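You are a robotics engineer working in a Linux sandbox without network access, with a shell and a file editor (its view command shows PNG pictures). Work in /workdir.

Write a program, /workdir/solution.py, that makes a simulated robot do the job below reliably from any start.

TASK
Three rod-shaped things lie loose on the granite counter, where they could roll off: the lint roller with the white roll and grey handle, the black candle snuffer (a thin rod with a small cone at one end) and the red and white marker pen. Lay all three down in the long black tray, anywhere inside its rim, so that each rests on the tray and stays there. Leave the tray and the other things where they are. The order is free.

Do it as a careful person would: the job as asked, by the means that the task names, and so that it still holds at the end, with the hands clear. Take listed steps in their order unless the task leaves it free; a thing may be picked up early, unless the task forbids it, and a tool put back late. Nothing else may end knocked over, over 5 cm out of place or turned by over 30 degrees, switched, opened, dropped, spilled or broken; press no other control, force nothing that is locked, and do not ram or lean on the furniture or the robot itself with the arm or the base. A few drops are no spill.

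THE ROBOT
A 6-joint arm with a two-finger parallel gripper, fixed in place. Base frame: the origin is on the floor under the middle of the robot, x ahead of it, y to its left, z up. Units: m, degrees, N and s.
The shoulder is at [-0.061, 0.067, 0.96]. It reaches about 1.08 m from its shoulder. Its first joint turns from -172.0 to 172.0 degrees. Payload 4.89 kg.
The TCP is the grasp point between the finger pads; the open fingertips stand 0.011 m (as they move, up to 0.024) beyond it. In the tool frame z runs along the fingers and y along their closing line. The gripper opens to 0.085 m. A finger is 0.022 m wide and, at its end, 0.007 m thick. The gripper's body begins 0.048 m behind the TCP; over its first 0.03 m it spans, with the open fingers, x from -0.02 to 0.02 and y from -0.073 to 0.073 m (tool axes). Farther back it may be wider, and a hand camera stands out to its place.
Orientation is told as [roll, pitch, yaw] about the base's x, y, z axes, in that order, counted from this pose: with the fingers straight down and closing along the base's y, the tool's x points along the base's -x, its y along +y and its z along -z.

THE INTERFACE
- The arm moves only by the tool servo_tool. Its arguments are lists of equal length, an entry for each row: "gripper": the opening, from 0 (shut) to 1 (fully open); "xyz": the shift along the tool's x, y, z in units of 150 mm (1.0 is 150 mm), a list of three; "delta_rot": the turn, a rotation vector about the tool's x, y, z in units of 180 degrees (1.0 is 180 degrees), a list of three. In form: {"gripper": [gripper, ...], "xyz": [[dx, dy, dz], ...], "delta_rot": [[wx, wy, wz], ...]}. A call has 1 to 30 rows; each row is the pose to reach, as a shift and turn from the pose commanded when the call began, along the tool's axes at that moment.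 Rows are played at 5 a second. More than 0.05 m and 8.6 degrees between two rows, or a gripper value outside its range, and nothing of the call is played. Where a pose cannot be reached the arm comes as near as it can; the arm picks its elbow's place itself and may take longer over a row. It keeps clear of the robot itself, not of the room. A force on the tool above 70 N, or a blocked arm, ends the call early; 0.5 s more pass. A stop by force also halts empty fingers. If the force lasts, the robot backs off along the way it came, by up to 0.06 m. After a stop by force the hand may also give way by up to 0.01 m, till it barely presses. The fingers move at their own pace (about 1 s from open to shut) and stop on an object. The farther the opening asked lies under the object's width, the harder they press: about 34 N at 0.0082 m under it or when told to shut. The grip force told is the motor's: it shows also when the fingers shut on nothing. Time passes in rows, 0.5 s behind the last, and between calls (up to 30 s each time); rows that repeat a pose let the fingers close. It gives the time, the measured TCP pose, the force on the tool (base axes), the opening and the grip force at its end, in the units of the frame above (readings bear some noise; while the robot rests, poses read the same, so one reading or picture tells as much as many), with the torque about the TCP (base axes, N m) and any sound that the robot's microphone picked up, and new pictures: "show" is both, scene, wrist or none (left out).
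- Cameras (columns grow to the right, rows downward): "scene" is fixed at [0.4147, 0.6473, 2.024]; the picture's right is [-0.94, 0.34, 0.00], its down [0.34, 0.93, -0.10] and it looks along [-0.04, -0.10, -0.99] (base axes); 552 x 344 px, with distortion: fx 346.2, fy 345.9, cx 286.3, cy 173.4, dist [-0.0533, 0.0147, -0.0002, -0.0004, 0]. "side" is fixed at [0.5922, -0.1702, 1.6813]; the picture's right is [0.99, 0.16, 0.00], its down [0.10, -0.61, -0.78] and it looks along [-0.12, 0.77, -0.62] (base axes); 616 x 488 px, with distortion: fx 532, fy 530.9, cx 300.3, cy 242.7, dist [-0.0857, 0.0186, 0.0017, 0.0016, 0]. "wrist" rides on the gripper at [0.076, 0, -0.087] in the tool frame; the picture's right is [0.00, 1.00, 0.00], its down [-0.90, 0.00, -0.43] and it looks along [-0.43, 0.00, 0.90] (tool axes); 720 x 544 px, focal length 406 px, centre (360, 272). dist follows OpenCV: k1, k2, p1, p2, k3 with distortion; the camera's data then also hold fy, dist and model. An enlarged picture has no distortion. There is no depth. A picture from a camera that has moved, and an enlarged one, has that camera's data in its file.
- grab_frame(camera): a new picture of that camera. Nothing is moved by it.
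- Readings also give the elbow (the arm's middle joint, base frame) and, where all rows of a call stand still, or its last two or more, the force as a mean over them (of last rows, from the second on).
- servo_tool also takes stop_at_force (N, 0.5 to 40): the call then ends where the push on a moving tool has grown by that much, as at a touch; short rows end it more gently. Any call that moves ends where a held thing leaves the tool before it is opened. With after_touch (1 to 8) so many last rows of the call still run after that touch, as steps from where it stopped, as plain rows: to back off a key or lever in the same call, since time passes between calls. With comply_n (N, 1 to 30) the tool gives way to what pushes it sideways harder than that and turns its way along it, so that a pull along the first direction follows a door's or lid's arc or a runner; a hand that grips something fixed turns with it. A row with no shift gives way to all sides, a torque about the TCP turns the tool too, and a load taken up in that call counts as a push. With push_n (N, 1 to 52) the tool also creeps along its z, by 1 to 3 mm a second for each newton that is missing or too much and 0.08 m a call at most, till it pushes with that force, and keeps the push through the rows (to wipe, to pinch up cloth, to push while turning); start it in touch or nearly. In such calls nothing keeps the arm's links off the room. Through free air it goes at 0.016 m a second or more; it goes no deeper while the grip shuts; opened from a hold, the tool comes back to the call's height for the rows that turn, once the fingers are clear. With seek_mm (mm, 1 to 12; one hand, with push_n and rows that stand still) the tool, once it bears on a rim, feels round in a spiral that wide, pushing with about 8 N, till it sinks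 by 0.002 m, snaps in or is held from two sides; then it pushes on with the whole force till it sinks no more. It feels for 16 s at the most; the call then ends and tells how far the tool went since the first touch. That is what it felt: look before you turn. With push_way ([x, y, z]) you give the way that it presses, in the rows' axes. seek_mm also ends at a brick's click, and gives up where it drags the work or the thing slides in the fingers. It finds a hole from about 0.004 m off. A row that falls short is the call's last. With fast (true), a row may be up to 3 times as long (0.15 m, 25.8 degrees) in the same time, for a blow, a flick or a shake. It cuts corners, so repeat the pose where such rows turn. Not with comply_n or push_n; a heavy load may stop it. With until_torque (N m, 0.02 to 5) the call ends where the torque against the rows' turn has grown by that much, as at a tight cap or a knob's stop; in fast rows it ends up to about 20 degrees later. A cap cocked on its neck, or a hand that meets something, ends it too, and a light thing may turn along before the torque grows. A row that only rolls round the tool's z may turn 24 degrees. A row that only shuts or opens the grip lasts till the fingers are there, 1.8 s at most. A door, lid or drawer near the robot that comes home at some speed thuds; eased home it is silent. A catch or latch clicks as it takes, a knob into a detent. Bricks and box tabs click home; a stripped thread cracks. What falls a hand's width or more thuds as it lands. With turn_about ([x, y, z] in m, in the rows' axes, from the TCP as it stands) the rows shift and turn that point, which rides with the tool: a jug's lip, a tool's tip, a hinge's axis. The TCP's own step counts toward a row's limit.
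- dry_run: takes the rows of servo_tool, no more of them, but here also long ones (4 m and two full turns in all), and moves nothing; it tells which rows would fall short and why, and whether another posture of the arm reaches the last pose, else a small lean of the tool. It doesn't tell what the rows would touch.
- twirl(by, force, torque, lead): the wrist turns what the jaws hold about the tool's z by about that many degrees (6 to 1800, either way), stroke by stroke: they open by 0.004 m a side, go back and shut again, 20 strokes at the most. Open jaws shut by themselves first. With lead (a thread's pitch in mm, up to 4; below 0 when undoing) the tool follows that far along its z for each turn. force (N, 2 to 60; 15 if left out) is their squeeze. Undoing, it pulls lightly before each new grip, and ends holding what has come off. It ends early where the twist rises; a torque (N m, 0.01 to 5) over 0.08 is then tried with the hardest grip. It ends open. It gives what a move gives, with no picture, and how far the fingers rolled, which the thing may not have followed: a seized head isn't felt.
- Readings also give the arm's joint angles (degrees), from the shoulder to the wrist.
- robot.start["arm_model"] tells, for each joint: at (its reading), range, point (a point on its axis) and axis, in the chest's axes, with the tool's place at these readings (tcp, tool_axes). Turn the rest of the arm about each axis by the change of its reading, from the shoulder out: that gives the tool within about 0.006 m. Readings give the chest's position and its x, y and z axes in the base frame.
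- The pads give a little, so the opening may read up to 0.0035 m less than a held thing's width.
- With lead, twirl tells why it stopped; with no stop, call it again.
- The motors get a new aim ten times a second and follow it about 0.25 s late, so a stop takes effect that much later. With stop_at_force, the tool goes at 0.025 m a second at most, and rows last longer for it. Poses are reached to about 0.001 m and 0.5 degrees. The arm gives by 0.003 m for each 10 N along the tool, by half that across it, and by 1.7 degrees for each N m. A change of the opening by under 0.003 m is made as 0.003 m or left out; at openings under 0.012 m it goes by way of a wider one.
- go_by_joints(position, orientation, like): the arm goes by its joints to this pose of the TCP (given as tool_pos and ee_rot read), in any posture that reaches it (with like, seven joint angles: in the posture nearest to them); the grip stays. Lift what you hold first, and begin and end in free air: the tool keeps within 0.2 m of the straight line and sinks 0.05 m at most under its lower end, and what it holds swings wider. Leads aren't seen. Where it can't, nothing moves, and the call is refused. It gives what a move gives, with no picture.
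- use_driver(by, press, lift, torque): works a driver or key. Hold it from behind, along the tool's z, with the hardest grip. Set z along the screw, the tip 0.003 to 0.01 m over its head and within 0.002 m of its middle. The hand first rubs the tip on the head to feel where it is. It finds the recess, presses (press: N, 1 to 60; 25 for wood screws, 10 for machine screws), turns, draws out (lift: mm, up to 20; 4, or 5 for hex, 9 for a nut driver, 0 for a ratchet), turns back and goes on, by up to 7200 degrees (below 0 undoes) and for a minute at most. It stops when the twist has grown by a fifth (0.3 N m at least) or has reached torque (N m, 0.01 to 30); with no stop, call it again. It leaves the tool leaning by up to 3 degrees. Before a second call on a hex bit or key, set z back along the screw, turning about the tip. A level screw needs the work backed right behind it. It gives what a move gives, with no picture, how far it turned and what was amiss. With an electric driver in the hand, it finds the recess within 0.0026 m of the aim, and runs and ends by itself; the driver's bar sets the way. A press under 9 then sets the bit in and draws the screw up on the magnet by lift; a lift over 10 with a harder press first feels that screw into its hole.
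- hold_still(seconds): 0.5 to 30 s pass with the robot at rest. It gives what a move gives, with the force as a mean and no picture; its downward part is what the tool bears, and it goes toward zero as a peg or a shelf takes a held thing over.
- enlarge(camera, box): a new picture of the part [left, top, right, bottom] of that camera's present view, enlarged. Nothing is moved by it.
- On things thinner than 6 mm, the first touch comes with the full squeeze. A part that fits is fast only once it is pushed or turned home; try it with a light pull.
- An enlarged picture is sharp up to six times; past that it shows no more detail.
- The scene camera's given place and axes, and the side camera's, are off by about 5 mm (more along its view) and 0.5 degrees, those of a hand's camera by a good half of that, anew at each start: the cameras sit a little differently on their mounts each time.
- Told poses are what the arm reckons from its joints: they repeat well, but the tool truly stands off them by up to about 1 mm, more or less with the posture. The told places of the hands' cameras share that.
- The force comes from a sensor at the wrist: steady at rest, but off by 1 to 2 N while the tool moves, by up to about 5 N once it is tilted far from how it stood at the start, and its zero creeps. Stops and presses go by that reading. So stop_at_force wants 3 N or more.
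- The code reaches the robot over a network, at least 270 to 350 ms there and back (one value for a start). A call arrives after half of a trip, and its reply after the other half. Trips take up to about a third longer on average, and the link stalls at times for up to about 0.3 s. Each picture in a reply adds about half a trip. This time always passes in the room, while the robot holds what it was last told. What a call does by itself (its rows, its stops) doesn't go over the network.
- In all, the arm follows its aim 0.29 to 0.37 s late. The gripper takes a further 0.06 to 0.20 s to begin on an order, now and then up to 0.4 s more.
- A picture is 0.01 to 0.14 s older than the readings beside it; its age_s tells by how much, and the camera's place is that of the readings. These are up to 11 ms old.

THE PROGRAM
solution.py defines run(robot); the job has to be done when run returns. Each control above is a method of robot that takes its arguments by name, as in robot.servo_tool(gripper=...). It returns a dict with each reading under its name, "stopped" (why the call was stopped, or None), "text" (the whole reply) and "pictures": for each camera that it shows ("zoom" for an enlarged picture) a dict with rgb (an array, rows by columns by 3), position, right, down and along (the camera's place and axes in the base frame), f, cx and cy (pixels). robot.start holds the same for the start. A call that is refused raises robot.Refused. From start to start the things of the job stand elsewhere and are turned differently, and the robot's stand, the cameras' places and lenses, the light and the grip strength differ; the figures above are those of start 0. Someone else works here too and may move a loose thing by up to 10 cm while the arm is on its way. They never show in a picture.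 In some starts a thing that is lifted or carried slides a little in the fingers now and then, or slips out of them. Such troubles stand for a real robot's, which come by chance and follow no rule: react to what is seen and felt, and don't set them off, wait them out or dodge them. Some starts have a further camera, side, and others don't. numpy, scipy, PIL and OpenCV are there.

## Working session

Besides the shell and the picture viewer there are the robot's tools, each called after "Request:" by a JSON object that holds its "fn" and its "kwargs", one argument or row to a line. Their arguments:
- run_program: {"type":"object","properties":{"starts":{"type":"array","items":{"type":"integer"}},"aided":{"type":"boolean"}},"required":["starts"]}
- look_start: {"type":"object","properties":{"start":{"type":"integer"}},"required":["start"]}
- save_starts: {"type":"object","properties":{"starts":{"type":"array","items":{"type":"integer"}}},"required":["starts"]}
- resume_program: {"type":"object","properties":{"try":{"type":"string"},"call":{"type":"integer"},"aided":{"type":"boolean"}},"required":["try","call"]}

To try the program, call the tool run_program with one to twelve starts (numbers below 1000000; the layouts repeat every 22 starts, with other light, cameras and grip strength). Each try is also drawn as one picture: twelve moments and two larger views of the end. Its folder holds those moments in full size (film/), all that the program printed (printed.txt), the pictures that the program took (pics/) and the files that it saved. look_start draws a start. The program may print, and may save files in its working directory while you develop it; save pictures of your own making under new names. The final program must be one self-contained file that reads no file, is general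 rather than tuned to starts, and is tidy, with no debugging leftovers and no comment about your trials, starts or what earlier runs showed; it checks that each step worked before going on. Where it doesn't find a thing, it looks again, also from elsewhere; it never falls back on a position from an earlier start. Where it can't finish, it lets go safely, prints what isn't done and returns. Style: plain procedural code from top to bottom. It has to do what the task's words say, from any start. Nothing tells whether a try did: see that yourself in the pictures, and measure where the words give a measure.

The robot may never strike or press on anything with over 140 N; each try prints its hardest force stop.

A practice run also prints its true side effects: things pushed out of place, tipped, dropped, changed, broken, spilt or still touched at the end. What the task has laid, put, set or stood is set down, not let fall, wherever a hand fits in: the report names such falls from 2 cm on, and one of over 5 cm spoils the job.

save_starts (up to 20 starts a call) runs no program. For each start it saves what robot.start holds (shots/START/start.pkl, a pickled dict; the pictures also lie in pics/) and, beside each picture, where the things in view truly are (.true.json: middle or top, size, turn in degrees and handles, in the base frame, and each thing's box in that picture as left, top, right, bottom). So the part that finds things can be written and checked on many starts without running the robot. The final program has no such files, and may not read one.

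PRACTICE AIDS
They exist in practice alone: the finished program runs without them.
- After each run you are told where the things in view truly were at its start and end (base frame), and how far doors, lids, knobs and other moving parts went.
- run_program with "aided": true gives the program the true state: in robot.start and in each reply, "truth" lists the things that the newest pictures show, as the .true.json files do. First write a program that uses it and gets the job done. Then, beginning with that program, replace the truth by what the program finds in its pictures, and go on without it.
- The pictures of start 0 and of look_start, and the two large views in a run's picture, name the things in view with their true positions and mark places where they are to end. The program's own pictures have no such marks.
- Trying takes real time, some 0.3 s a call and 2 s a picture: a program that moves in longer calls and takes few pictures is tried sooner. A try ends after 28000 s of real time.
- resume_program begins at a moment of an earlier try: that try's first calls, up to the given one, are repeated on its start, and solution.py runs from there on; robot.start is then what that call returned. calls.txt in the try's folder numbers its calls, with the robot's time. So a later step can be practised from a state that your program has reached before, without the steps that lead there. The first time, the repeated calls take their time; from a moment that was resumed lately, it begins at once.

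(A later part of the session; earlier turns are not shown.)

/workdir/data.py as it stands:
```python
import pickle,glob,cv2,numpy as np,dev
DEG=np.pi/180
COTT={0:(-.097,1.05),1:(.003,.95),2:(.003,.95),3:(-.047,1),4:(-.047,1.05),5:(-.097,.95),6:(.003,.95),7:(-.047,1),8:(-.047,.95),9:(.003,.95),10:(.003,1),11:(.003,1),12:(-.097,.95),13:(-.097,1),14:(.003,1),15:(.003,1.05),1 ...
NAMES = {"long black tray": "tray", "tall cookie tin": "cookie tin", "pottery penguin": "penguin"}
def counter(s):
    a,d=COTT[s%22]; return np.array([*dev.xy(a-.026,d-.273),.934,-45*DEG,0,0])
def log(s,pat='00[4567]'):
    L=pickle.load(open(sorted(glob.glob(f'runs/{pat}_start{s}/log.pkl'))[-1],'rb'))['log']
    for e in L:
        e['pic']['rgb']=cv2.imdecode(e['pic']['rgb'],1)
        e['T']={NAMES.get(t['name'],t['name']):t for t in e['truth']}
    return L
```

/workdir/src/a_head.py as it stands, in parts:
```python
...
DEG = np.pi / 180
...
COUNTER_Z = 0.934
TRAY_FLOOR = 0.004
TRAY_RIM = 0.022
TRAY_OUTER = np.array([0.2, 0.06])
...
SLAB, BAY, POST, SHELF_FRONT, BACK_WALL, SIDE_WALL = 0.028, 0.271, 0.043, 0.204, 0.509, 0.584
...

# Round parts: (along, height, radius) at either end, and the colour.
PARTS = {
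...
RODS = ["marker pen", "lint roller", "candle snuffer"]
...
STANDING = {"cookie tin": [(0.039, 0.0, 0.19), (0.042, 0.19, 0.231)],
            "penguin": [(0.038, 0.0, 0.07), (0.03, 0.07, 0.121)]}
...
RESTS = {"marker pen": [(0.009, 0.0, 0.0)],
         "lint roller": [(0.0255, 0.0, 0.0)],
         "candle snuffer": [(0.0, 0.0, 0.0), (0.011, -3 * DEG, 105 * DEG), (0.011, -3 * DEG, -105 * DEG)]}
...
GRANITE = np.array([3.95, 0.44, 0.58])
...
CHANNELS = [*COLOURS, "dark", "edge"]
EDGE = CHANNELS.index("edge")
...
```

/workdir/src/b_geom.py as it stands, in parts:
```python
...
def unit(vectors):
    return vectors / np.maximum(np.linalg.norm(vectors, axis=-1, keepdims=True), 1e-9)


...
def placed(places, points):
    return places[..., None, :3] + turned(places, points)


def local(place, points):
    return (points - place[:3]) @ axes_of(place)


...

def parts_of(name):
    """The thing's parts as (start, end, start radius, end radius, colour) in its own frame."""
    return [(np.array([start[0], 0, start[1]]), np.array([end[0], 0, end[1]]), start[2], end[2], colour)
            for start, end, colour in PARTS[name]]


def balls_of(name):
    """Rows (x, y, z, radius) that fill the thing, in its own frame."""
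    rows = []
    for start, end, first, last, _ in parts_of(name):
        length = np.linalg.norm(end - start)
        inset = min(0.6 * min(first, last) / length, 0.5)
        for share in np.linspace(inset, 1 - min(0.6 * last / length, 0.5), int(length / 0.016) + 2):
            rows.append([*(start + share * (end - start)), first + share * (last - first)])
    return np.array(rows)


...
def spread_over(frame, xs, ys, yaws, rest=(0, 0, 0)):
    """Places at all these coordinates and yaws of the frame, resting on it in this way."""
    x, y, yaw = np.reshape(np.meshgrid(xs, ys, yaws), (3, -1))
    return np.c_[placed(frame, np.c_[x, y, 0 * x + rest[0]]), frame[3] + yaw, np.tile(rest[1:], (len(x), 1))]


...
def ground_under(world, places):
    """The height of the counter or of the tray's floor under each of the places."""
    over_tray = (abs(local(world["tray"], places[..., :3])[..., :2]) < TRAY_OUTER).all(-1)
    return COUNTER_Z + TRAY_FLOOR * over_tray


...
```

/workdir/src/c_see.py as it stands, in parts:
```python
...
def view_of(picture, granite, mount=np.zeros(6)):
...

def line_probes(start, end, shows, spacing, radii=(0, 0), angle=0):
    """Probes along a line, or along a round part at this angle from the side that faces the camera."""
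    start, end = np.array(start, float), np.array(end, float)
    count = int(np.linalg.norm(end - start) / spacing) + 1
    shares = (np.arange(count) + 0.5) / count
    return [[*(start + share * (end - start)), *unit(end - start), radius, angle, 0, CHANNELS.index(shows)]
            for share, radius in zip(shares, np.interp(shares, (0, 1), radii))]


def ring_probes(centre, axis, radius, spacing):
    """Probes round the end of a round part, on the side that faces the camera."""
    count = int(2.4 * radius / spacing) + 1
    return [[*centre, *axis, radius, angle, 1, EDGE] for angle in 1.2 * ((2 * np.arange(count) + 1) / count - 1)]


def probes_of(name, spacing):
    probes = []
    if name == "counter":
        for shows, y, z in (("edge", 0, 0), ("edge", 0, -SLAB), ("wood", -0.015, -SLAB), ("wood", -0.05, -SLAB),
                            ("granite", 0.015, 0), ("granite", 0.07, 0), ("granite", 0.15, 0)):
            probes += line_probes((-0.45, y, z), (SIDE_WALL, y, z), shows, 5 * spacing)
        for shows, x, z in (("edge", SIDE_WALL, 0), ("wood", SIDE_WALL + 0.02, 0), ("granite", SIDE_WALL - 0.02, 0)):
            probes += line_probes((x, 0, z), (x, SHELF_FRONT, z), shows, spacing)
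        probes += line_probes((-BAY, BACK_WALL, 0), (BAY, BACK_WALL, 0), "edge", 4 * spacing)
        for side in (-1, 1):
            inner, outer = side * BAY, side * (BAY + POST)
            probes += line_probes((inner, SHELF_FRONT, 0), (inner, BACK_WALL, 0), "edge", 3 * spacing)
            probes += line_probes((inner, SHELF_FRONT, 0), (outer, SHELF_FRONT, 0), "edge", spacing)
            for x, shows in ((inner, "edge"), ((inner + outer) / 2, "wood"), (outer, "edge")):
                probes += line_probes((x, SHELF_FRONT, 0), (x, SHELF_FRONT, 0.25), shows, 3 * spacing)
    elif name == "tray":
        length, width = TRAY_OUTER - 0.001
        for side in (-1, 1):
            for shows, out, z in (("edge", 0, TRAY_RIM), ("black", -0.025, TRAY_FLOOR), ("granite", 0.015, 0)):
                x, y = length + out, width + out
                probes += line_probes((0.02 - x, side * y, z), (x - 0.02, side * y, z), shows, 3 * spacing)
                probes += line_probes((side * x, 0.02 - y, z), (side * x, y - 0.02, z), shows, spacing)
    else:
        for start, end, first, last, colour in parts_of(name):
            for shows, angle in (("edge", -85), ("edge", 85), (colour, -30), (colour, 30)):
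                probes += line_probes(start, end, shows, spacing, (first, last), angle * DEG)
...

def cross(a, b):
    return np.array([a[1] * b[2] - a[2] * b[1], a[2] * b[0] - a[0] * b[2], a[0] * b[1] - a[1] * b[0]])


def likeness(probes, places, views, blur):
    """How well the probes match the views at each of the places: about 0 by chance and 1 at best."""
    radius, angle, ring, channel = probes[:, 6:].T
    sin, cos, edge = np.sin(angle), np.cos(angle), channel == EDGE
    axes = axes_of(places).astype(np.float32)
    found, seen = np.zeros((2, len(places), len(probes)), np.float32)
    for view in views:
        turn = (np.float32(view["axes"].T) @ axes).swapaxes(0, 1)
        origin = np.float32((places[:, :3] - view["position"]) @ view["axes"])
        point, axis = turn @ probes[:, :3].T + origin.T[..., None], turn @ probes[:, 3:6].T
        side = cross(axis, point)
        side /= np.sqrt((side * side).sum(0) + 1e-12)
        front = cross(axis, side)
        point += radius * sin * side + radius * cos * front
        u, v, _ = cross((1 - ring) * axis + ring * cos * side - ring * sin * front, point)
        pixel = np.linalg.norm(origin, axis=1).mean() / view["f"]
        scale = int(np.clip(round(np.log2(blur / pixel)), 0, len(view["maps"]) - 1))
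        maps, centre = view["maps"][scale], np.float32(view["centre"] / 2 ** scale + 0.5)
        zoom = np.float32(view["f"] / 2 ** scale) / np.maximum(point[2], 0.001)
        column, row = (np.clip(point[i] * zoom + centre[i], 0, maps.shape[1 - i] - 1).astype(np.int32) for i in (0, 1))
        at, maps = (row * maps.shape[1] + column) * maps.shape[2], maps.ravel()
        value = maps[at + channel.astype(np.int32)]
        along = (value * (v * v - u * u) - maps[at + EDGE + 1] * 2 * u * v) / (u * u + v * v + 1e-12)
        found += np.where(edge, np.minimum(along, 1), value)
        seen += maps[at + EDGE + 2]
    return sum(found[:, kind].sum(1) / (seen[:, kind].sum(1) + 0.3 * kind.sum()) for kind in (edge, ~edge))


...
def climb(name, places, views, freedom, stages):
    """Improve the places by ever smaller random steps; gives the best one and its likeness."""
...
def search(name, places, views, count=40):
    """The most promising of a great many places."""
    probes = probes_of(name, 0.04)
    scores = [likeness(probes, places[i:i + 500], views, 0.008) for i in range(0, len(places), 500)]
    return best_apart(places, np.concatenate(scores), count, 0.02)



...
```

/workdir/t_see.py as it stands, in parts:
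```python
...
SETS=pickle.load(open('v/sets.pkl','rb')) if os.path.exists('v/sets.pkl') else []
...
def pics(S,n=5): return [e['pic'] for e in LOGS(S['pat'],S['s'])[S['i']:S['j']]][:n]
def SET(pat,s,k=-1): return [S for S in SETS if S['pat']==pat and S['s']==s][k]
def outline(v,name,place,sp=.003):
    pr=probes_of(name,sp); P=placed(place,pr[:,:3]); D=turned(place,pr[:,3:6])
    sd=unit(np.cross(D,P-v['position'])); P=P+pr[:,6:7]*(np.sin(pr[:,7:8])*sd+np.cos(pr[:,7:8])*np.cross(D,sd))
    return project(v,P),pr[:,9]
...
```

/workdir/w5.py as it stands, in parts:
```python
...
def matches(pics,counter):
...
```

View /workdir/v/a.png

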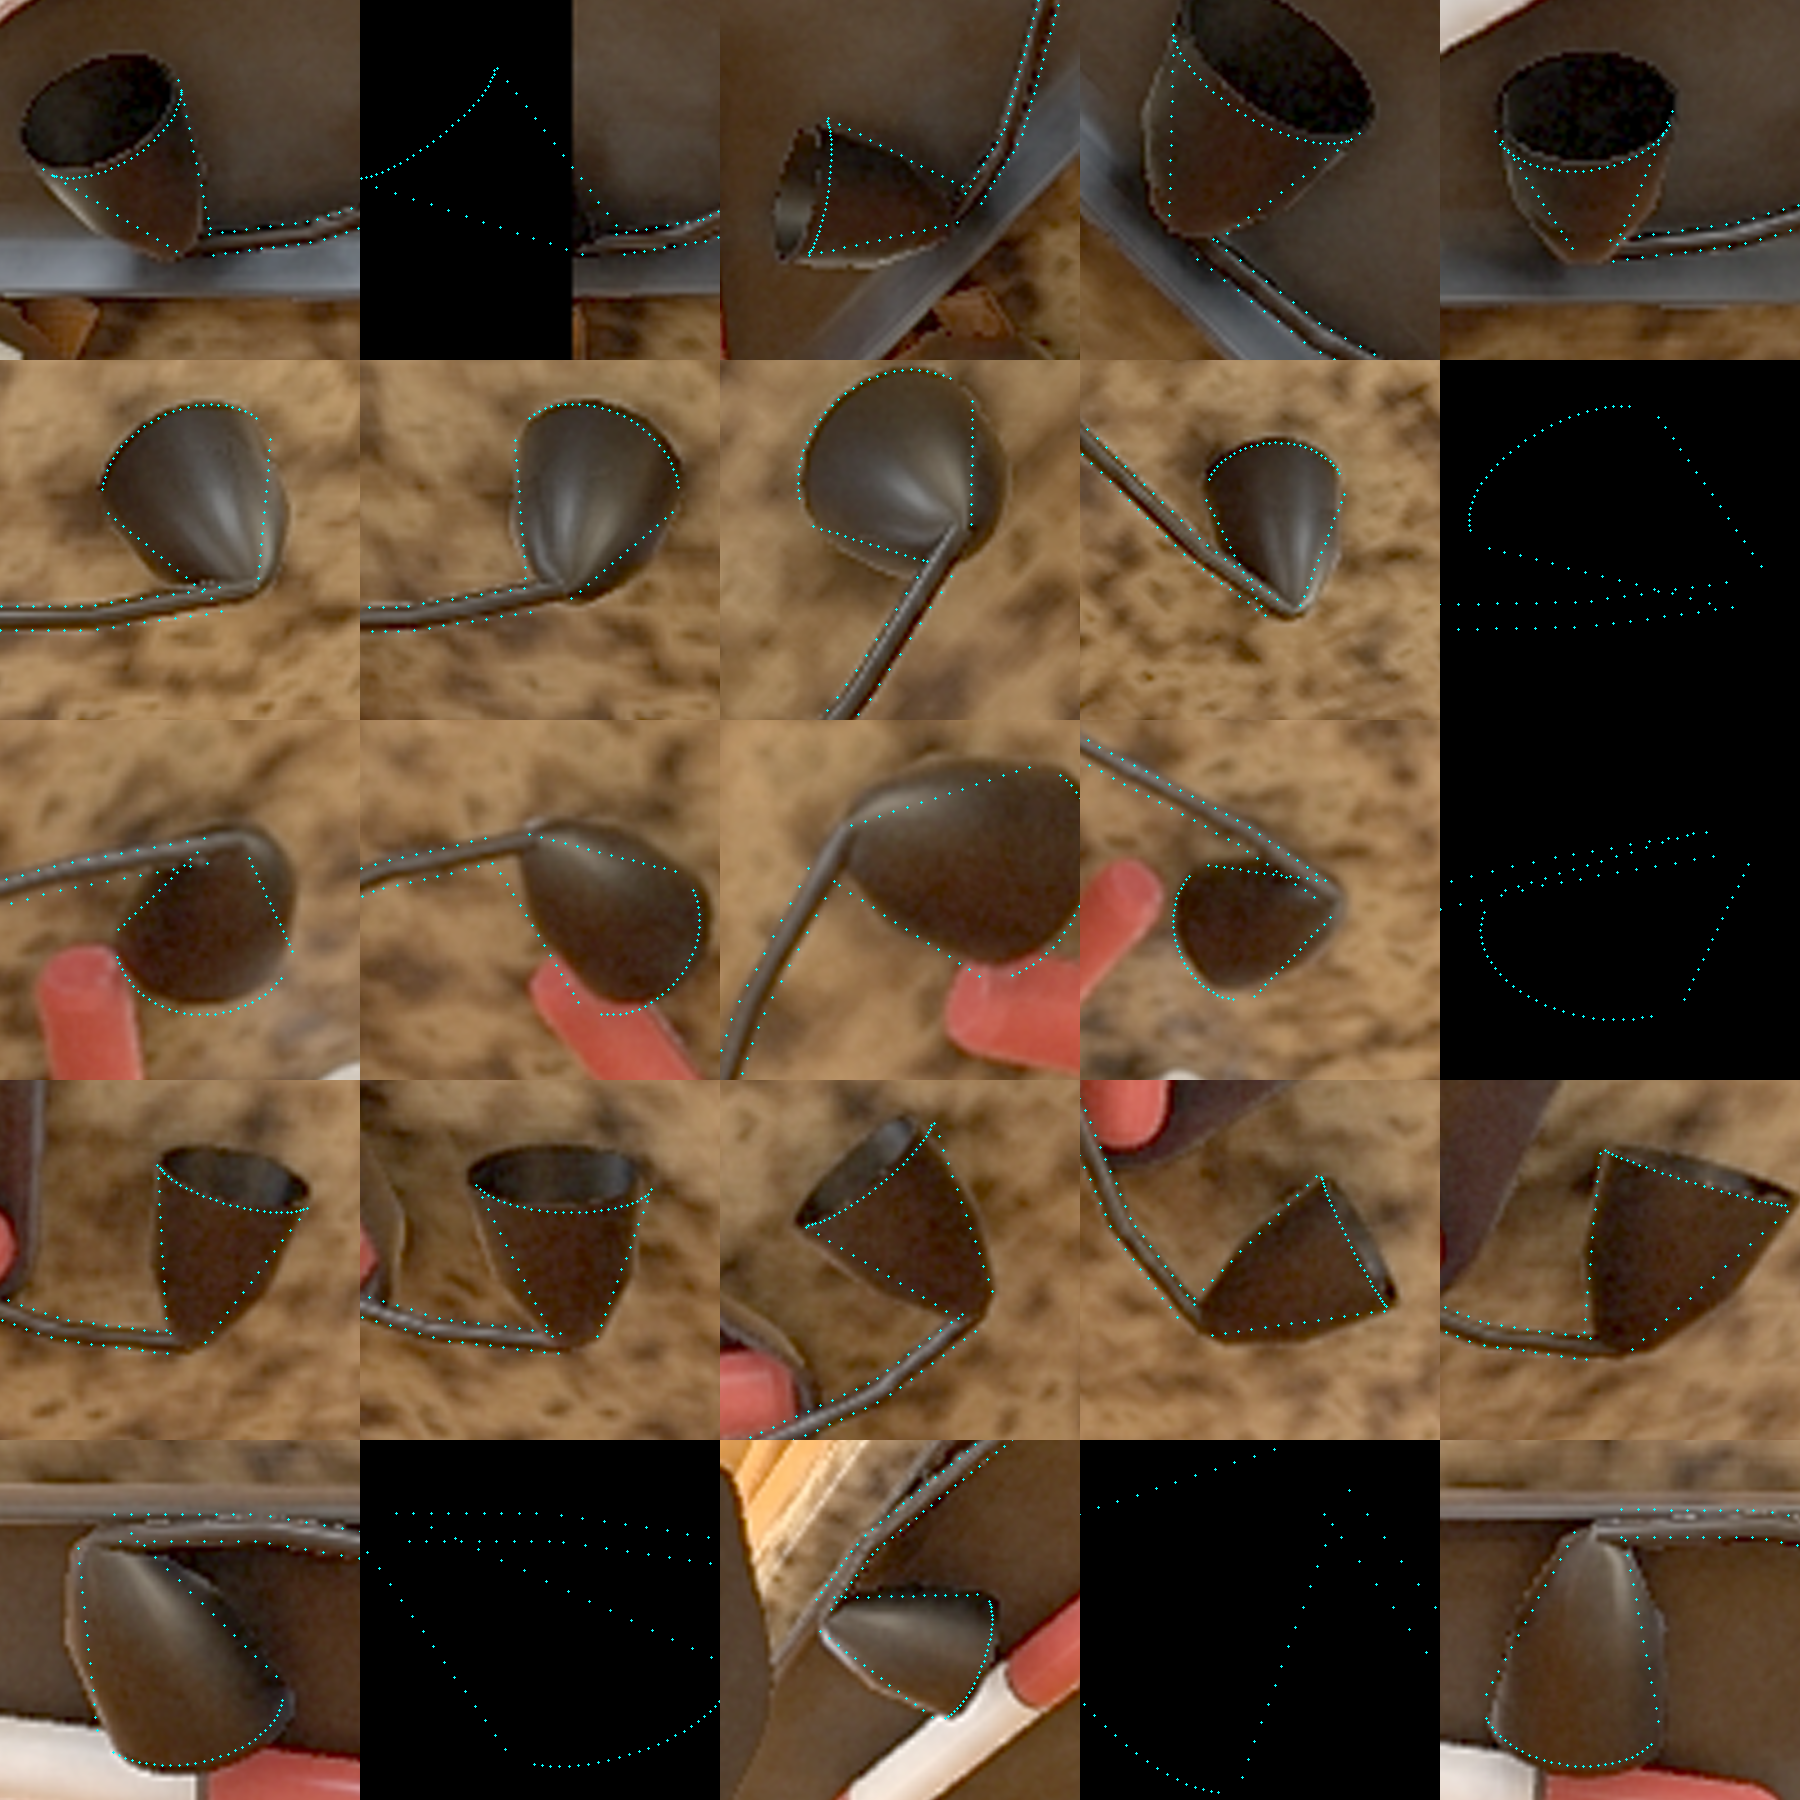

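```bash
cd /workdir && export OMP_NUM_THREADS=1 OPENBLAS_NUM_THREADS=1 && cp -r src src_v2 && python - <<'EOF'
import re
a=open('src/a_head.py').read()
i=a.index('# Round parts:'); j=a.index('RODS = ')
a=a[:i]+'''# The round parts of each thing: the colour, then the outline as points (along, height, radius).
PARTS = {
    "marker pen": [("red", (-0.0675, 0.0, 0.0085), (-0.06, 0.0, 0.0085)),
                   ("white", (-0.06, 0.0, 0.0085), (0.019, 0.0, 0.0085)),
                   ("red", (0.019, 0.0, 0.009), (0.0675, 0.0, 0.009))],
    "lint roller": [("grey", (-0.107, 0.0, 0.011), (-0.08, 0.0, 0.014), (-0.025, 0.0, 0.011), (0.008, 0.0, 0.014)),
                    ("white", (0.008, 0.0, 0.0255), (0.1085, 0.0, 0.0255))],
    "candle snuffer": [("glaze", (-0.109, 0.005, 0.0045), (-0.058, 0.015, 0.0045)),
                       ("dark", (-0.058, 0.015, 0.0023), (0.062, 0.042, 0.0023), (0.088, 0.042, 0.0023)),
                       ("dark", (0.09, 0.042, 0.004), (0.091, 0.024, 0.0135), (0.0925, 0.002, 0.017))],
    "cookie tin": [("red", (0.0, 0.003, 0.037), (0.0, 0.014, 0.037)),
                   ("green", (0.0, 0.014, 0.037), (0.0, 0.185, 0.037)),
                   ("red", (0.0, 0.185, 0.037), (0.0, 0.231, 0.039))],
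    "penguin": [("glaze", (0.0, 0.012, 0.022), (0.0, 0.04, 0.03), (0.0, 0.075, 0.022)),
                ("red", (0.0, 0.08, 0.02), (0.0, 0.086, 0.02)),
                ("glaze", (0.0, 0.093, 0.02), (0.0, 0.107, 0.02))],
}
'''+a[j:]
open('src/a_head.py','w').write(a)
b=open('src/b_geom.py').read()
i=b.index('def parts_of'); j=b.index('def balls_of')
b=b[:i]+'''def pieces_of(*parts):
    """The straight pieces of the parts, as (start, end, start radius, end radius) in the thing's frame."""
    return [(np.array([start[0], 0, start[1]]), np.array([end[0], 0, end[1]]), start[2], end[2])
            for _, *outline in parts for start, end in zip(outline, outline[1:])]


'''+b[j:]
b=b.replace('for start, end, first, last, _ in parts_of(name):','for start, end, first, last in pieces_of(*PARTS[name]):')
open('src/b_geom.py','w').write(b)
c=open('src/c_see.py').read()
i=c.index('def line_probes'); j=c.index('def cross(')
c=c[:i]+'''def line_probes(start, end, shows, spacing, radii=(0, 0), angle=0):
    """Probes along a line, or along a round piece at this angle from the side that faces the camera."""
    start, end = np.array(start, float), np.array(end, float)
    count = int(np.linalg.norm(end - start) / spacing) + 1
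    shares = (np.arange(count) + 0.5) / count
    return [[*(start + share * (end - start)), *unit(end - start), radius, angle, 0, CHANNELS.index(shows)]
            for share, radius in zip(shares, np.interp(shares, (0, 1), radii))]


def ring_probes(centre, axis, radius, spacing):
    """Probes round the end of a round piece, on the side that faces the camera."""
    count = int(2.4 * radius / spacing) + 1
    return [[*centre, *axis, radius, angle, 1, EDGE] for angle in 1.2 * ((2 * np.arange(count) + 1) / count - 1)]


def counter_features(spacing):
    features = [line_probes((-0.45, y, z), (SIDE_WALL, y, z), shows, 5 * spacing)
                for shows, y, z in (("edge", 0, 0), ("edge", 0, -SLAB), ("wood", -0.015, -SLAB), ("wood", -0.05, -SLAB),
                                    ("granite", 0.015, 0), ("granite", 0.1, 0))]
    features += [line_probes((SIDE_WALL + out, 0, 0), (SIDE_WALL + out, SHELF_FRONT, 0), shows, spacing)
                 for shows, out in (("edge", 0), ("wood", 0.02), ("granite", -0.02))]
    for inner, outer in ((-BAY, -BAY - POST), (BAY, BAY + POST)):
        features.append(line_probes((inner, SHELF_FRONT, 0), (inner, BACK_WALL, 0), "edge", 3 * spacing)
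                        + line_probes((inner, SHELF_FRONT, 0), (outer, SHELF_FRONT, 0), "edge", spacing))
        features += [line_probes((x, SHELF_FRONT, 0), (x, SHELF_FRONT, 0.25), shows, 3 * spacing)
                     for x, shows in ((inner, "edge"), ((inner + outer) / 2, "wood"), (outer, "edge"))]
    return features


def tray_features(spacing):
    features = []
    for shows, out, z in (("edge", -0.001, TRAY_RIM), ("black", -0.025, TRAY_FLOOR), ("granite", 0.015, 0)):
        x, y = TRAY_OUTER + out
        features.append([probe for side in (-y, y) for probe in line_probes((0.02 - x, side, z), (x - 0.02, side, z), shows, 3 * spacing)])
        features.append([probe for end in (-x, x) for probe in line_probes((end, 0.02 - y, z), (end, y - 0.02, z), shows, spacing)])
    return features


def round_features(name, spacing):
    features, rings = [], []
    for part in PARTS[name]:
        pieces = pieces_of(part)
        for shows, angle in (("edge", 85 * DEG), (part[0], 30 * DEG)):
            features.append([probe for start, end, *radii in pieces for side in (-1, 1)
                             for probe in line_probes(start, end, shows, spacing, radii, side * angle)])
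        for piece, tip in ((pieces[0], 0), (pieces[-1], 1)):
            if piece[2 + tip] > 0.004:
                rings += ring_probes(piece[tip], unit(piece[1] - piece[0]), piece[2 + tip], spacing / 2)
    return features + [rings]


def probes_of(name, spacing):
    """The thing's probes, each with the number of the feature that it belongs to."""
    features = (counter_features(spacing) if name == "counter" else tray_features(spacing) if name == "tray"
                else round_features(name, spacing))
    return np.array([[*probe, number] for number, feature in enumerate(features) for probe in feature], np.float32)


'''+c[j:]
c=c.replace("radius, angle, ring, channel = probes[:, 6:].T","radius, angle, ring, channel, feature = probes[:, 6:].T")
c=c.replace("def likeness(probes, places, views, blur):","def matches(probes, places, views, blur):")
c=c.replace('''    return sum(found[:, kind].sum(1) / (seen[:, kind].sum(1) + 0.3 * kind.sum()) for kind in (edge, ~edge))
''','''    members = np.float32(feature[:, None] == np.unique(feature))
    return found @ members / members.sum(0), seen @ members / members.sum(0)


def likeness(probes, places, views, blur):
    found, seen = matches(probes, places, views, blur)
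    return np.sqrt(np.maximum(found / (seen + 0.3), 0) + 0.02).mean(1) ** 2 - 0.02
''')
open('src/c_see.py','w').write(c)
EOF
grep -n "parts_of" src/*.py
cat > w14.py <<'EOF'
exec(open('t_see.py').read())
import sys
n=sys.argv[1]
for S in SETS:
    V=[view_of(p,GRANITE,S['mount']) for p in pics(S)]
    p=S['P'][n]
    q,sc=climb(n,p[None],V,[1,1,0,0 if n in STANDING else 12,0,0] if abs(p[4:]).max()<.04 else [1,1,1,12,12,40],[(.001,1)])
    f,s=matches(probes_of(n,.0075),q[None],V,.001)
    print(S['pat'],S['s'],S['i'],f'{sc:.2f}',(f/(s+.3))[0].round(2),s[0,-1].round(1),(local(p,q[:3])*1000).round(1),flush=True)
EOF
python w14.py "candle snuffer"
```

```text
007 22 0 0.54 [0.46 0.5  0.55 0.52 0.31 0.91 0.58] 2.7 [ 1.3 -0.8  0. ]
007 22 20 0.45 [0.5  0.67 0.58 0.2  0.19 0.56 0.57] 4.5 [0.2 1.  0. ]
007 23 0 0.57 [0.4  0.57 0.62 0.62 0.29 0.88 0.71] 2.9 [-0.2 -0.5  0. ]
007 23 20 0.47 [0.5  0.18 0.62 0.67 0.31 0.63 0.49] 3.4 [0.2 0.1 0. ]
007 24 0 0.56 [0.39 0.61 0.61 0.62 0.25 0.92 0.68] 3.0 [ 2.1 -1.1  0. ]
007 24 20 0.41 [0.49 0.15 0.62 0.38 0.3  0.56 0.48] 4.5 [-1.6  0.   0. ]
007 25 0 0.51 [0.51 0.45 0.56 0.81 0.33 0.76 0.28] 2.3 [ 0.7 -0.2  0. ]
007 25 7 0.53 [0.55 0.43 0.52 0.8  0.4  0.78 0.35] 2.2 [ 0.5 -0.5  0. ]
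007 25 15 0.53 [0.49 0.46 0.53 0.8  0.33 0.82 0.38] 2.3 [ 0.9 -0.3  0. ]
007 25 23 0.53 [0.54 0.45 0.55 0.8  0.35 0.79 0.33] 2.2 [ 1.1 -0.4  0. ]
007 25 36 0.53 [0.51 0.47 0.5  0.8  0.34 0.8  0.4 ] 2.3 [ 0.8 -0.7  0. ]
007 25 51 0.38 [0.44 0.02 0.47 0.86 0.28 0.65 0.29] 3.5 [ 0.6 -0.1  0. ]
007 26 0 0.55 [0.47 0.54 0.51 0.67 0.32 0.89 0.52] 2.9 [ 0.2 -1.2  0. ]
007 26 20 0.42 [0.49 0.2  0.59 0.38 0.24 0.56 0.54] 4.6 [-1.   0.3  0. ]
007 27 0 0.55 [0.48 0.38 0.61 0.62 0.3  0.9  0.69] 2.9 [ 1.3 -0.4  0. ]
007 27 20 0.45 [0.53 0.21 0.66 0.4  0.32 0.56 0.57] 4.6 [-1.1 -0.1  0. ]
007 28 0 0.50 [0.49 0.57 0.51 0.81 0.22 0.77 0.3 ] 2.1 [1.3 0.4 0. ]
007 28 20 0.40 [0.46 0.22 0.57 0.34 0.29 0.56 0.44] 4.5 [1.1 1.2 0. ]
007 29 0 0.57 [0.48 0.58 0.6  0.65 0.25 0.91 0.66] 3.1 [ 0.8 -0.   0. ]
007 29 20 0.41 [0.49 0.67 0.44 0.21 0.22 0.39 0.51] 2.0 [ 0.9 -0.1  0. ]
007 30 0 0.55 [0.3  0.55 0.65 0.7  0.23 0.91 0.7 ] 3.1 [-0.3  0.6  0. ]
007 30 20 0.47 [0.48 0.28 0.61 0.65 0.27 0.55 0.52] 3.0 [0.6 1.3 0. ]
007 31 0 0.53 [0.41 0.39 0.57 0.59 0.33 0.9  0.59] 2.6 [-0.6 -0.3  0. ]
007 31 8 0.53 [0.46 0.34 0.6  0.62 0.33 0.86 0.62] 2.9 [-0.5 -0.3  0. ]
007 31 26 0.55 [0.4  0.45 0.58 0.64 0.3  0.88 0.7 ] 3.0 [-0.1 -0.4  0. ]
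007 31 36 0.41 [0.54 0.38 0.6  0.23 0.2  0.56 0.49] 4.5 [ 0.9 -0.9  0. ]
007 32 0 0.57 [0.49 0.54 0.64 0.7  0.26 0.9  0.58] 3.2 [-0.9 -0.1  0. ]
007 32 20 0.39 [0.47 0.67 0.38 0.24 0.38 0.4  0.28] 2.2 [-0.3 -2.7  0. ]
007 33 0 0.52 [0.65 0.01 0.65 0.88 0.31 0.9  0.65] 3.5 [-0.2 -0.3  0. ]
007 33 13 0.51 [0.65 0.02 0.66 0.89 0.32 0.86 0.61] 3.8 [-0.5 -0.8  0. ]
007 33 28 0.28 [0.36 0.11 0.4  0.17 0.2  0.5  0.3 ] 2.2 [ 0.4 -0.1  0. ]
008 0 0 0.50 [0.29 0.54 0.48 0.56 0.26 0.9  0.64] 2.5 [ 0.9 -0.8  0. ]
008 0 10 0.52 [0.27 0.56 0.53 0.56 0.33 0.9  0.65] 2.7 [ 0.7 -0.5  0. ]
008 0 20 0.53 [0.3  0.55 0.58 0.5  0.32 0.91 0.65] 2.6 [ 0.7 -0.9  0. ]
008 0 30 0.43 [0.45 0.4  0.33 0.6  0.33 0.54 0.38] 4.4 [-0.9 -0.5 -0.9]
008 1 0 0.57 [0.32 0.57 0.66 0.63 0.31 0.88 0.71] 2.8 [0.8 0.  0. ]
008 1 7 0.60 [0.47 0.54 0.66 0.67 0.35 0.89 0.7 ] 3.2 [0.6 0.3 0. ]
008 1 17 0.61 [0.51 0.58 0.64 0.64 0.36 0.9  0.74] 3.1 [ 0.9 -0.1  0. ]
008 1 27 0.55 [0.74 0.41 0.66 0.55 0.34 0.79 0.45] 4.2 [-0.2  0.7 -0.6]
008 2 0 0.58 [0.4  0.56 0.67 0.69 0.25 0.92 0.67] 3.0 [-0.3 -0.6  0. ]
008 2 10 0.59 [0.51 0.56 0.66 0.71 0.28 0.91 0.63] 3.2 [-0.9 -1.   0. ]
008 2 20 0.60 [0.48 0.55 0.69 0.72 0.3  0.91 0.64] 3.2 [-0.6 -0.8  0. ]
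008 2 30 0.57 [0.44 0.63 0.6  0.8  0.22 0.93 0.5 ] 4.4 [ 0.8 -0.2  0. ]
008 3 0 0.49 [0.54 0.42 0.56 0.78 0.19 0.77 0.35] 1.9 [1.6 0.4 0. ]
008 3 6 0.50 [0.51 0.45 0.58 0.79 0.2  0.77 0.35] 2.1 [2.2 0.1 0. ]
008 3 16 0.49 [0.54 0.43 0.54 0.79 0.26 0.77 0.26] 2.1 [1.7 0.2 0. ]
008 3 26 0.49 [0.54 0.45 0.53 0.78 0.18 0.77 0.34] 2.1 [1.9 0.3 0. ]
008 3 36 0.54 [0.41 0.52 0.64 0.52 0.3  0.93 0.58] 4.4 [1.  0.5 0.1]
008 4 0 0.53 [0.45 0.45 0.51 0.64 0.3  0.89 0.58] 2.6 [-0.   0.5  0. ]
008 4 10 0.52 [0.38 0.57 0.5  0.6  0.26 0.9  0.53] 2.6 [ 0.4 -0.8  0. ]
008 4 20 0.54 [0.44 0.44 0.55 0.62 0.35 0.89 0.55] 2.6 [-0.3  0.7  0. ]
008 4 30 0.48 [0.49 0.64 0.55 0.68 0.17 0.55 0.35] 4.6 [-0.7 -0.4 -1.4]
008 5 0 0.57 [0.45 0.54 0.58 0.65 0.31 0.9  0.64] 2.6 [ 0.6 -1.   0. ]
008 5 10 0.54 [0.35 0.52 0.61 0.61 0.26 0.88 0.66] 2.7 [ 0.2 -0.7  0. ]
008 5 20 0.54 [0.35 0.51 0.6  0.59 0.27 0.89 0.66] 2.8 [ 0.7 -1.   0. ]
008 5 30 0.40 [0.25 0.29 0.65 0.36 0.31 0.53 0.5 ] 3.5 [0.1 0.1 0. ]
008 6 0 0.58 [0.58 0.54 0.64 0.83 0.3  0.77 0.47] 2.3 [ 0.3 -0.2  0. ]
008 6 10 0.57 [0.59 0.49 0.63 0.82 0.3  0.77 0.47] 2.3 [0.4 0.1 0. ]
008 6 20 0.57 [0.64 0.45 0.63 0.83 0.28 0.77 0.46] 2.4 [ 0.4 -0.   0. ]
008 6 30 0.55 [0.47 0.59 0.6  0.63 0.42 0.94 0.32] 4.6 [-0.   0.4  0.1]
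008 7 0 0.58 [0.41 0.57 0.65 0.7  0.26 0.9  0.67] 3.0 [-0.7 -1.   0. ]
008 7 10 0.61 [0.56 0.58 0.61 0.72 0.26 0.91 0.73] 2.9 [-0.3 -1.   0. ]
008 7 20 0.59 [0.49 0.56 0.66 0.7  0.24 0.91 0.71] 2.9 [-0.3 -1.   0. ]
008 7 30 0.49 [0.5  0.64 0.6  0.38 0.26 0.57 0.52] 3.5 [-1.6  0.4  0.2]
```

```bash
cd /workdir && export OMP_NUM_THREADS=1 OPENBLAS_NUM_THREADS=1 && cat > w15.py <<'EOF'
# tune the outlines by their edge matches at the true places
exec(open('t_see.py').read())
import sys,copy
sel=[SET('007',22,0),SET('007',23,-1),SET('007',25,0),SET('007',28,-1),SET('007',32,0),SET('008',1),SET('008',3),SET('008',6),SET('008',7),SET('008',5,0)]
VS=[]
for S in sel:
    V=[view_of(p,GRANITE,S['mount']) for p in pics(S)]
    for v in V: v['maps']=v['maps'][:2]
    VS.append(V)
def refine(n):
    return [climb(n,S['P'][n][None],V,[1,1,0,0 if n in STANDING else 12,0,0] if abs(S['P'][n][4:]).max()<.06 else [1,1,1,12,12,40],[(.001,1)])[0] for S,V in zip(sel,VS)]
def total(n,Ps):
    pr=probes_of(n,.003); pr=pr[pr[:,9]==EDGE]; t=0
    for p,V in zip(Ps,VS):
        f,s=matches(pr,p[None],V,.001); t=t+(f/(s+.3))[0]
    return t/len(Ps)
for n in sys.argv[1:]:
    Ps=[S['P'][n]*[1,1,1,1,abs(S['P'][n][4])>.06,1] for S in sel]
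    PARTS[n]=[[p[0]]+[list(q) for q in p[1:]] for p in PARTS[n]]
    print(n,total(n,Ps))
    for step in (.002,.001,.001,.0005):
        for part in PARTS[n]:
            for q in part[1:]:
                for k in ((0,1,2) if n=='candle snuffer' else (1,2) if n in STANDING else (0,2)):
                    best=total(n,Ps).sum(); 
                    for d in (step,-step):
                        q[k]+=d; t=total(n,Ps).sum()
                        if t>best+.002 and q[2]>.0015: best=t; break
                        q[k]-=d
        print(total(n,Ps))
    print([(p[0],*[tuple(round(float(x),4) for x in q) for q in p[1:]]) for p in PARTS[n]])
EOF
(python w15.py "candle snuffer" "marker pen" > v/o1 &  python w15.py "lint roller" penguin "cookie tin" > v/o2; wait); cat v/o1 v/o2
```

```text
candle snuffer [0.422 0.569 0.255 0.315]
[0.45  0.569 0.297 0.348]
[0.439 0.569 0.32  0.437]
[0.459 0.569 0.321 0.487]
[0.477 0.601 0.331 0.486]
[('glaze', (-0.107, 0.008, 0.004), (-0.0595, 0.015, 0.004)), ('dark', (-0.058, 0.015, 0.0018), (0.062, 0.042, 0.0018), (0.088, 0.042, 0.0018)), ('dark', (0.0885, 0.038, 0.004), (0.093, 0.0225, 0.0135), (0.093, 0.0, 0.016))]
marker pen [0.296 0.451 0.473 0.406]
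[0.311 0.451 0.473 0.41 ]
[0.343 0.451 0.518 0.382]
[0.343 0.451 0.518 0.382]
[0.345 0.451 0.534 0.375]
[('red', (-0.0675, 0.0, 0.0075), (-0.06, 0.0, 0.008)), ('white', (-0.06, 0.0, 0.0085), (0.019, 0.0, 0.0085)), ('red', (0.019, 0.0, 0.01), (0.0675, 0.0, 0.0095))]
lint roller [0.396 0.49  0.448]
[0.452 0.633 0.377]
[0.456 0.657 0.387]
[0.456 0.68  0.415]
[0.456 0.679 0.428]
[('grey', (-0.107, 0.0, 0.011), (-0.077, 0.0, 0.016), (-0.023, 0.0, 0.011), (0.008, 0.0, 0.014)), ('white', (0.0085, 0.0, 0.0265), (0.1085, 0.0, 0.0265))]
penguin [0.234 0.119 0.428 0.151]
[0.245 0.342 0.451 0.236]
[0.267 0.355 0.451 0.249]
[0.295 0.355 0.451 0.253]
[0.297 0.358 0.451 0.266]
[('glaze', (0.0, 0.014, 0.026), (0.0, 0.042, 0.033), (0.0, 0.0795, 0.021)), ('red', (0.0, 0.0825, 0.022), (0.0, 0.084, 0.022)), ('glaze', (0.0, 0.0945, 0.02), (0.0, 0.105, 0.02))]
cookie tin [0.383 0.382 0.174 0.334]
[0.394 0.383 0.196 0.505]
[0.394 0.405 0.211 0.492]
[0.394 0.405 0.211 0.498]
[0.394 0.405 0.221 0.493]
[('red', (0.0, 0.001, 0.037), (0.0, 0.012, 0.037)), ('green', (0.0, 0.012, 0.037), (0.0, 0.184, 0.038)), ('red', (0.0, 0.182, 0.0375), (0.0, 0.231, 0.041))]
```

```bash
cd /workdir && export OMP_NUM_THREADS=1 OPENBLAS_NUM_THREADS=1 && python - <<'EOF'
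a=open('src/a_head.py').read()
i=a.index('PARTS = {'); j=a.index('RODS = ')
a=a[:i]+'''PARTS = {
    "marker pen": [("red", (-0.0675, 0.0, 0.008), (-0.06, 0.0, 0.008)),
                   ("white", (-0.06, 0.0, 0.0085), (0.019, 0.0, 0.0085)),
                   ("red", (0.019, 0.0, 0.0095), (0.0675, 0.0, 0.009))],
    "lint roller": [("grey", (-0.107, 0.0, 0.011), (-0.077, 0.0, 0.0155), (-0.023, 0.0, 0.011), (0.008, 0.0, 0.014)),
                    ("white", (0.008, 0.0, 0.026), (0.1085, 0.0, 0.026))],
    "candle snuffer": [("dark", (-0.108, 0.006, 0.0042), (-0.059, 0.015, 0.0042)),
                       ("dark", (-0.059, 0.015, 0.0021), (0.062, 0.042, 0.0021), (0.088, 0.042, 0.0021)),
                       ("dark", (0.089, 0.04, 0.004), (0.092, 0.023, 0.0135), (0.093, 0.0, 0.016))],
    "cookie tin": [("red", (0.0, 0.001, 0.037), (0.0, 0.012, 0.037)),
                   ("green", (0.0, 0.012, 0.037), (0.0, 0.183, 0.038)),
                   ("red", (0.0, 0.183, 0.038), (0.0, 0.231, 0.04))],
    "penguin": [("glaze", (0.0, 0.014, 0.026), (0.0, 0.042, 0.033), (0.0, 0.079, 0.021)),
                ("red", (0.0, 0.081, 0.022), (0.0, 0.085, 0.022)),
                ("glaze", (0.0, 0.094, 0.02), (0.0, 0.105, 0.02))],
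}
'''+a[j:]
open('src/a_head.py','w').write(a)
EOF
cat > w16.py <<'EOF'
exec(open('t_see.py').read())
import sys
n=sys.argv[1]; sub=SETS[int(sys.argv[2])::int(sys.argv[3])]
ST=[(.008,40),(.004,12),(.002,4),(.001,2)]
def dist(p,G):
    E=[[-.08,0,0],[.08,0,.03]] if n not in STANDING else [[0,0,0]]
    return np.linalg.norm(placed(G,E)-placed(p,E),axis=-1).max(-1)
for S in sub:
    V=[view_of(p,GRANITE,S['mount']) for p in pics(S)]; W=S['P']
    p=W[n]; fr=[1,1,0,0 if n in STANDING else 6 if n=='tray' else 12,0,0]
    q,sc=climb(n,p[None],V,fr if abs(p[4:]).max()<.06 else [1,1,1,12,12,40],[(.001,1)])
    yaws=[0] if n in STANDING else np.arange(0,180 if n=='tray' else 360,10)*DEG
    G=spread_over(W['counter'],np.arange(-.42,.55,.014),np.arange(0,.42,.014),yaws,RESTS.get(n,[(0,0,0)])[0])
    if n in RODS: G[:,2]+=ground_under(W,G)-COUNTER_Z
    t=time.time(); g,sg=climb(n,search(n,G,V),V,fr,ST); t=time.time()-t
    far=np.linalg.norm(G[:,:2]-p[:2],axis=1)>.06
    b,sb=climb(n,search(n,G[far],V),V,fr,ST)
    f,s=matches(probes_of(n,.0075),np.array([q,b]),V,.001)
    print(S['pat'],S['s'],S['i'],f'true {sc:.2f} found {sg:.2f} err {dist(p,g)*1000:.0f} false {sb:.2f} d {dist(p,b)*1000:.0f}',*(f/(s+.3)).round(2),local(W['counter'],b[:3])[:2],f'{t:.1f}',flush=True)
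EOF
(python w16.py "candle snuffer" 0 4 > v/o1 &  python w16.py "candle snuffer" 1 4 > v/o2; wait); cat v/o1 v/o2
```

```text
007 22 0 true 0.61 found 0.61 err 2 false 0.33 d 343 [0.56 0.59 0.53 0.64 0.44 0.9  0.65] [0.26 0.86 0.09 0.51 0.15 0.56 0.17] [-0.259  0.323] 0.9
007 24 0 true 0.60 found 0.60 err 3 false 0.31 d 550 [0.44 0.7  0.62 0.62 0.35 0.92 0.65] [0.35 0.64 0.33 0.82 0.11 0.23 0.04] [0.211 0.018] 0.9
007 25 15 true 0.60 found 0.60 err 1 false 0.33 d 276 [0.49 0.89 0.54 0.81 0.46 0.81 0.32] [0.35 0.63 0.2  0.5  0.07 0.56 0.21] [-0.034  0.008] 0.8
007 26 0 true 0.61 found 0.61 err 1 false 0.39 d 342 [0.48 0.73 0.55 0.73 0.39 0.91 0.58] [0.24 0.49 0.21 0.42 0.32 0.92 0.32] [-0.019  0.018] 0.8
007 28 0 true 0.58 found 0.57 err 1 false 0.28 d 237 [0.47 0.87 0.54 0.81 0.35 0.77 0.35] [ 0.26  0.69  0.25  0.59  0.08  0.5  -0.03] [0.127 0.016] 0.8
007 30 0 true 0.60 found 0.59 err 2 false 0.37 d 343 [0.41 0.61 0.61 0.73 0.33 0.91 0.68] [0.12 0.44 0.13 0.41 0.34 0.92 0.46] [0.016 0.084] 0.6
007 31 26 true 0.61 found 0.61 err 1 false 0.34 d 684 [0.52 0.56 0.58 0.68 0.39 0.89 0.7 ] [ 0.34  0.91  0.39  0.68 -0.09  0.43  0.12] [0.31  0.122] 0.8
007 33 0 true 0.73 found 0.73 err 1 false 0.43 d 243 [0.53 0.93 0.75 0.89 0.47 0.91 0.72] [0.25 0.41 0.1  0.43 0.48 0.9  0.64] [-0.167 -0.004] 0.8
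008 0 10 true 0.60 found 0.60 err 1 false 0.33 d 339 [0.52 0.6  0.5  0.64 0.43 0.91 0.66] [0.18 0.18 0.06 0.46 0.37 0.92 0.41] [-0.045  0.028] 0.8
008 1 7 true 0.63 found 0.64 err 2 false 0.37 d 312 [0.55 0.56 0.67 0.64 0.47 0.9  0.67] [0.25 0.41 0.09 0.38 0.38 0.92 0.41] [-0.04   0.135] 0.8
008 2 10 true 0.64 found 0.63 err 1 false 0.32 d 438 [0.47 0.65 0.65 0.78 0.36 0.91 0.72] [ 0.32  0.66  0.21  0.42 -0.05  0.66  0.31] [-0.195  0.43 ] 0.9
008 3 6 true 0.60 found 0.60 err 2 false 0.32 d 275 [0.53 0.87 0.57 0.81 0.44 0.77 0.33] [0.37 0.6  0.18 0.48 0.09 0.52 0.18] [-0.035  0.008] 0.9
008 4 0 true 0.59 found 0.59 err 1 false 0.40 d 341 [0.47 0.66 0.53 0.66 0.42 0.89 0.58] [0.29 0.51 0.19 0.4  0.35 0.91 0.31] [-0.02  0.02] 0.8
008 5 0 true 0.64 found 0.64 err 2 false 0.36 d 340 [0.56 0.6  0.57 0.68 0.46 0.91 0.71] [0.24 0.27 0.07 0.45 0.42 0.91 0.44] [-0.039  0.03 ] 0.8
008 6 0 true 0.62 found 0.62 err 0 false 0.30 d 246 [0.54 0.86 0.65 0.84 0.36 0.78 0.42] [0.31 0.75 0.29 0.63 0.09 0.35 0.04] [0.137 0.014] 0.9
008 7 0 true 0.64 found 0.63 err 2 false 0.41 d 344 [0.48 0.7  0.63 0.76 0.35 0.9  0.71] [0.16 0.58 0.1  0.53 0.34 0.92 0.5 ] [0.015 0.06 ] 0.9
007 22 20 true 0.42 found 0.46 err 10 false 0.35 d 309 [0.56 0.38 0.6  0.22 0.2  0.59 0.52] [ 0.32  0.86  0.07  0.85  0.24  0.72 -0.13] [0.348 0.025] 0.8
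007 24 20 true 0.48 found 0.48 err 2 false 0.34 d 162 [0.46 0.58 0.65 0.38 0.28 0.61 0.49] [ 0.35  0.87  0.22  0.68 -0.18  0.74  0.08] [0.402 0.116] 0.9
007 25 23 true 0.62 found 0.62 err 1 false 0.35 d 392 [0.54 0.89 0.57 0.81 0.51 0.79 0.32] [ 0.37  0.64  0.25  0.73  0.16  0.77 -0.13] [0.05  0.231] 0.8
007 26 20 true 0.48 found 0.48 err 2 false 0.33 d 151 [0.48 0.55 0.62 0.38 0.25 0.61 0.56] [ 0.33  0.87  0.18  0.66 -0.16  0.76  0.08] [0.373 0.118] 0.9
007 28 20 true 0.47 found 0.47 err 2 false 0.34 d 160 [0.42 0.64 0.58 0.35 0.28 0.6  0.47] [ 0.41  0.83  0.18  0.62 -0.09  0.75  0.11] [0.395 0.118] 0.9
007 30 20 true 0.50 found 0.49 err 2 false 0.37 d 320 [0.5  0.54 0.6  0.65 0.22 0.59 0.47] [ 0.33  0.87  0.29  0.79  0.07  0.87 -0.08] [0.224 0.122] 0.7
007 31 36 true 0.37 found 0.42 err 12 false 0.35 d 313 [0.43 0.29 0.53 0.24 0.18 0.61 0.42] [0.27 0.92 0.18 0.63 0.15 0.72 0.04] [0.367 0.042] 0.8
007 33 13 true 0.72 found 0.72 err 1 false 0.41 d 244 [0.59 0.93 0.74 0.89 0.42 0.86 0.69] [0.24 0.42 0.07 0.44 0.4  0.86 0.68] [-0.167 -0.005] 0.8
008 0 20 true 0.63 found 0.63 err 2 false 0.38 d 556 [0.58 0.67 0.52 0.61 0.46 0.91 0.7 ] [ 0.47  0.86  0.33  0.72  0.07  0.8  -0.08] [0.169 0.124] 0.8
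008 1 17 true 0.61 found 0.62 err 2 false 0.34 d 540 [0.49 0.57 0.65 0.66 0.42 0.9  0.66] [0.42 0.75 0.23 0.81 0.12 0.34 0.06] [0.187 0.017] 0.8
008 2 20 true 0.63 found 0.63 err 2 false 0.35 d 660 [0.47 0.63 0.67 0.77 0.36 0.92 0.69] [0.19 0.85 0.09 0.84 0.06 0.78 0.15] [0.32 0.03] 0.8
008 3 16 true 0.59 found 0.59 err 1 false 0.33 d 392 [0.52 0.88 0.56 0.81 0.37 0.77 0.32] [ 0.37  0.66  0.2   0.66  0.09  0.8  -0.13] [0.049 0.233] 0.9
008 4 10 true 0.59 found 0.60 err 1 false 0.40 d 341 [0.43 0.69 0.53 0.65 0.41 0.9  0.57] [0.31 0.44 0.19 0.45 0.35 0.91 0.27] [-0.02   0.019] 0.8
008 5 10 true 0.62 found 0.62 err 1 false 0.35 d 338 [0.51 0.62 0.62 0.64 0.41 0.89 0.74] [0.2  0.2  0.09 0.47 0.39 0.9  0.48] [-0.041  0.026] 0.7
008 6 10 true 0.63 found 0.62 err 1 false 0.32 d 325 [0.58 0.87 0.66 0.84 0.32 0.77 0.45] [ 0.36  0.64  0.37  0.83  0.12  0.31 -0.1 ] [0.216 0.014] 0.9
008 7 10 true 0.64 found 0.64 err 1 false 0.32 d 417 [0.51 0.63 0.65 0.76 0.36 0.91 0.73] [ 0.4   0.76  0.49  0.68  0.09  0.23 -0.12] [0.244 0.013] 0.9
```

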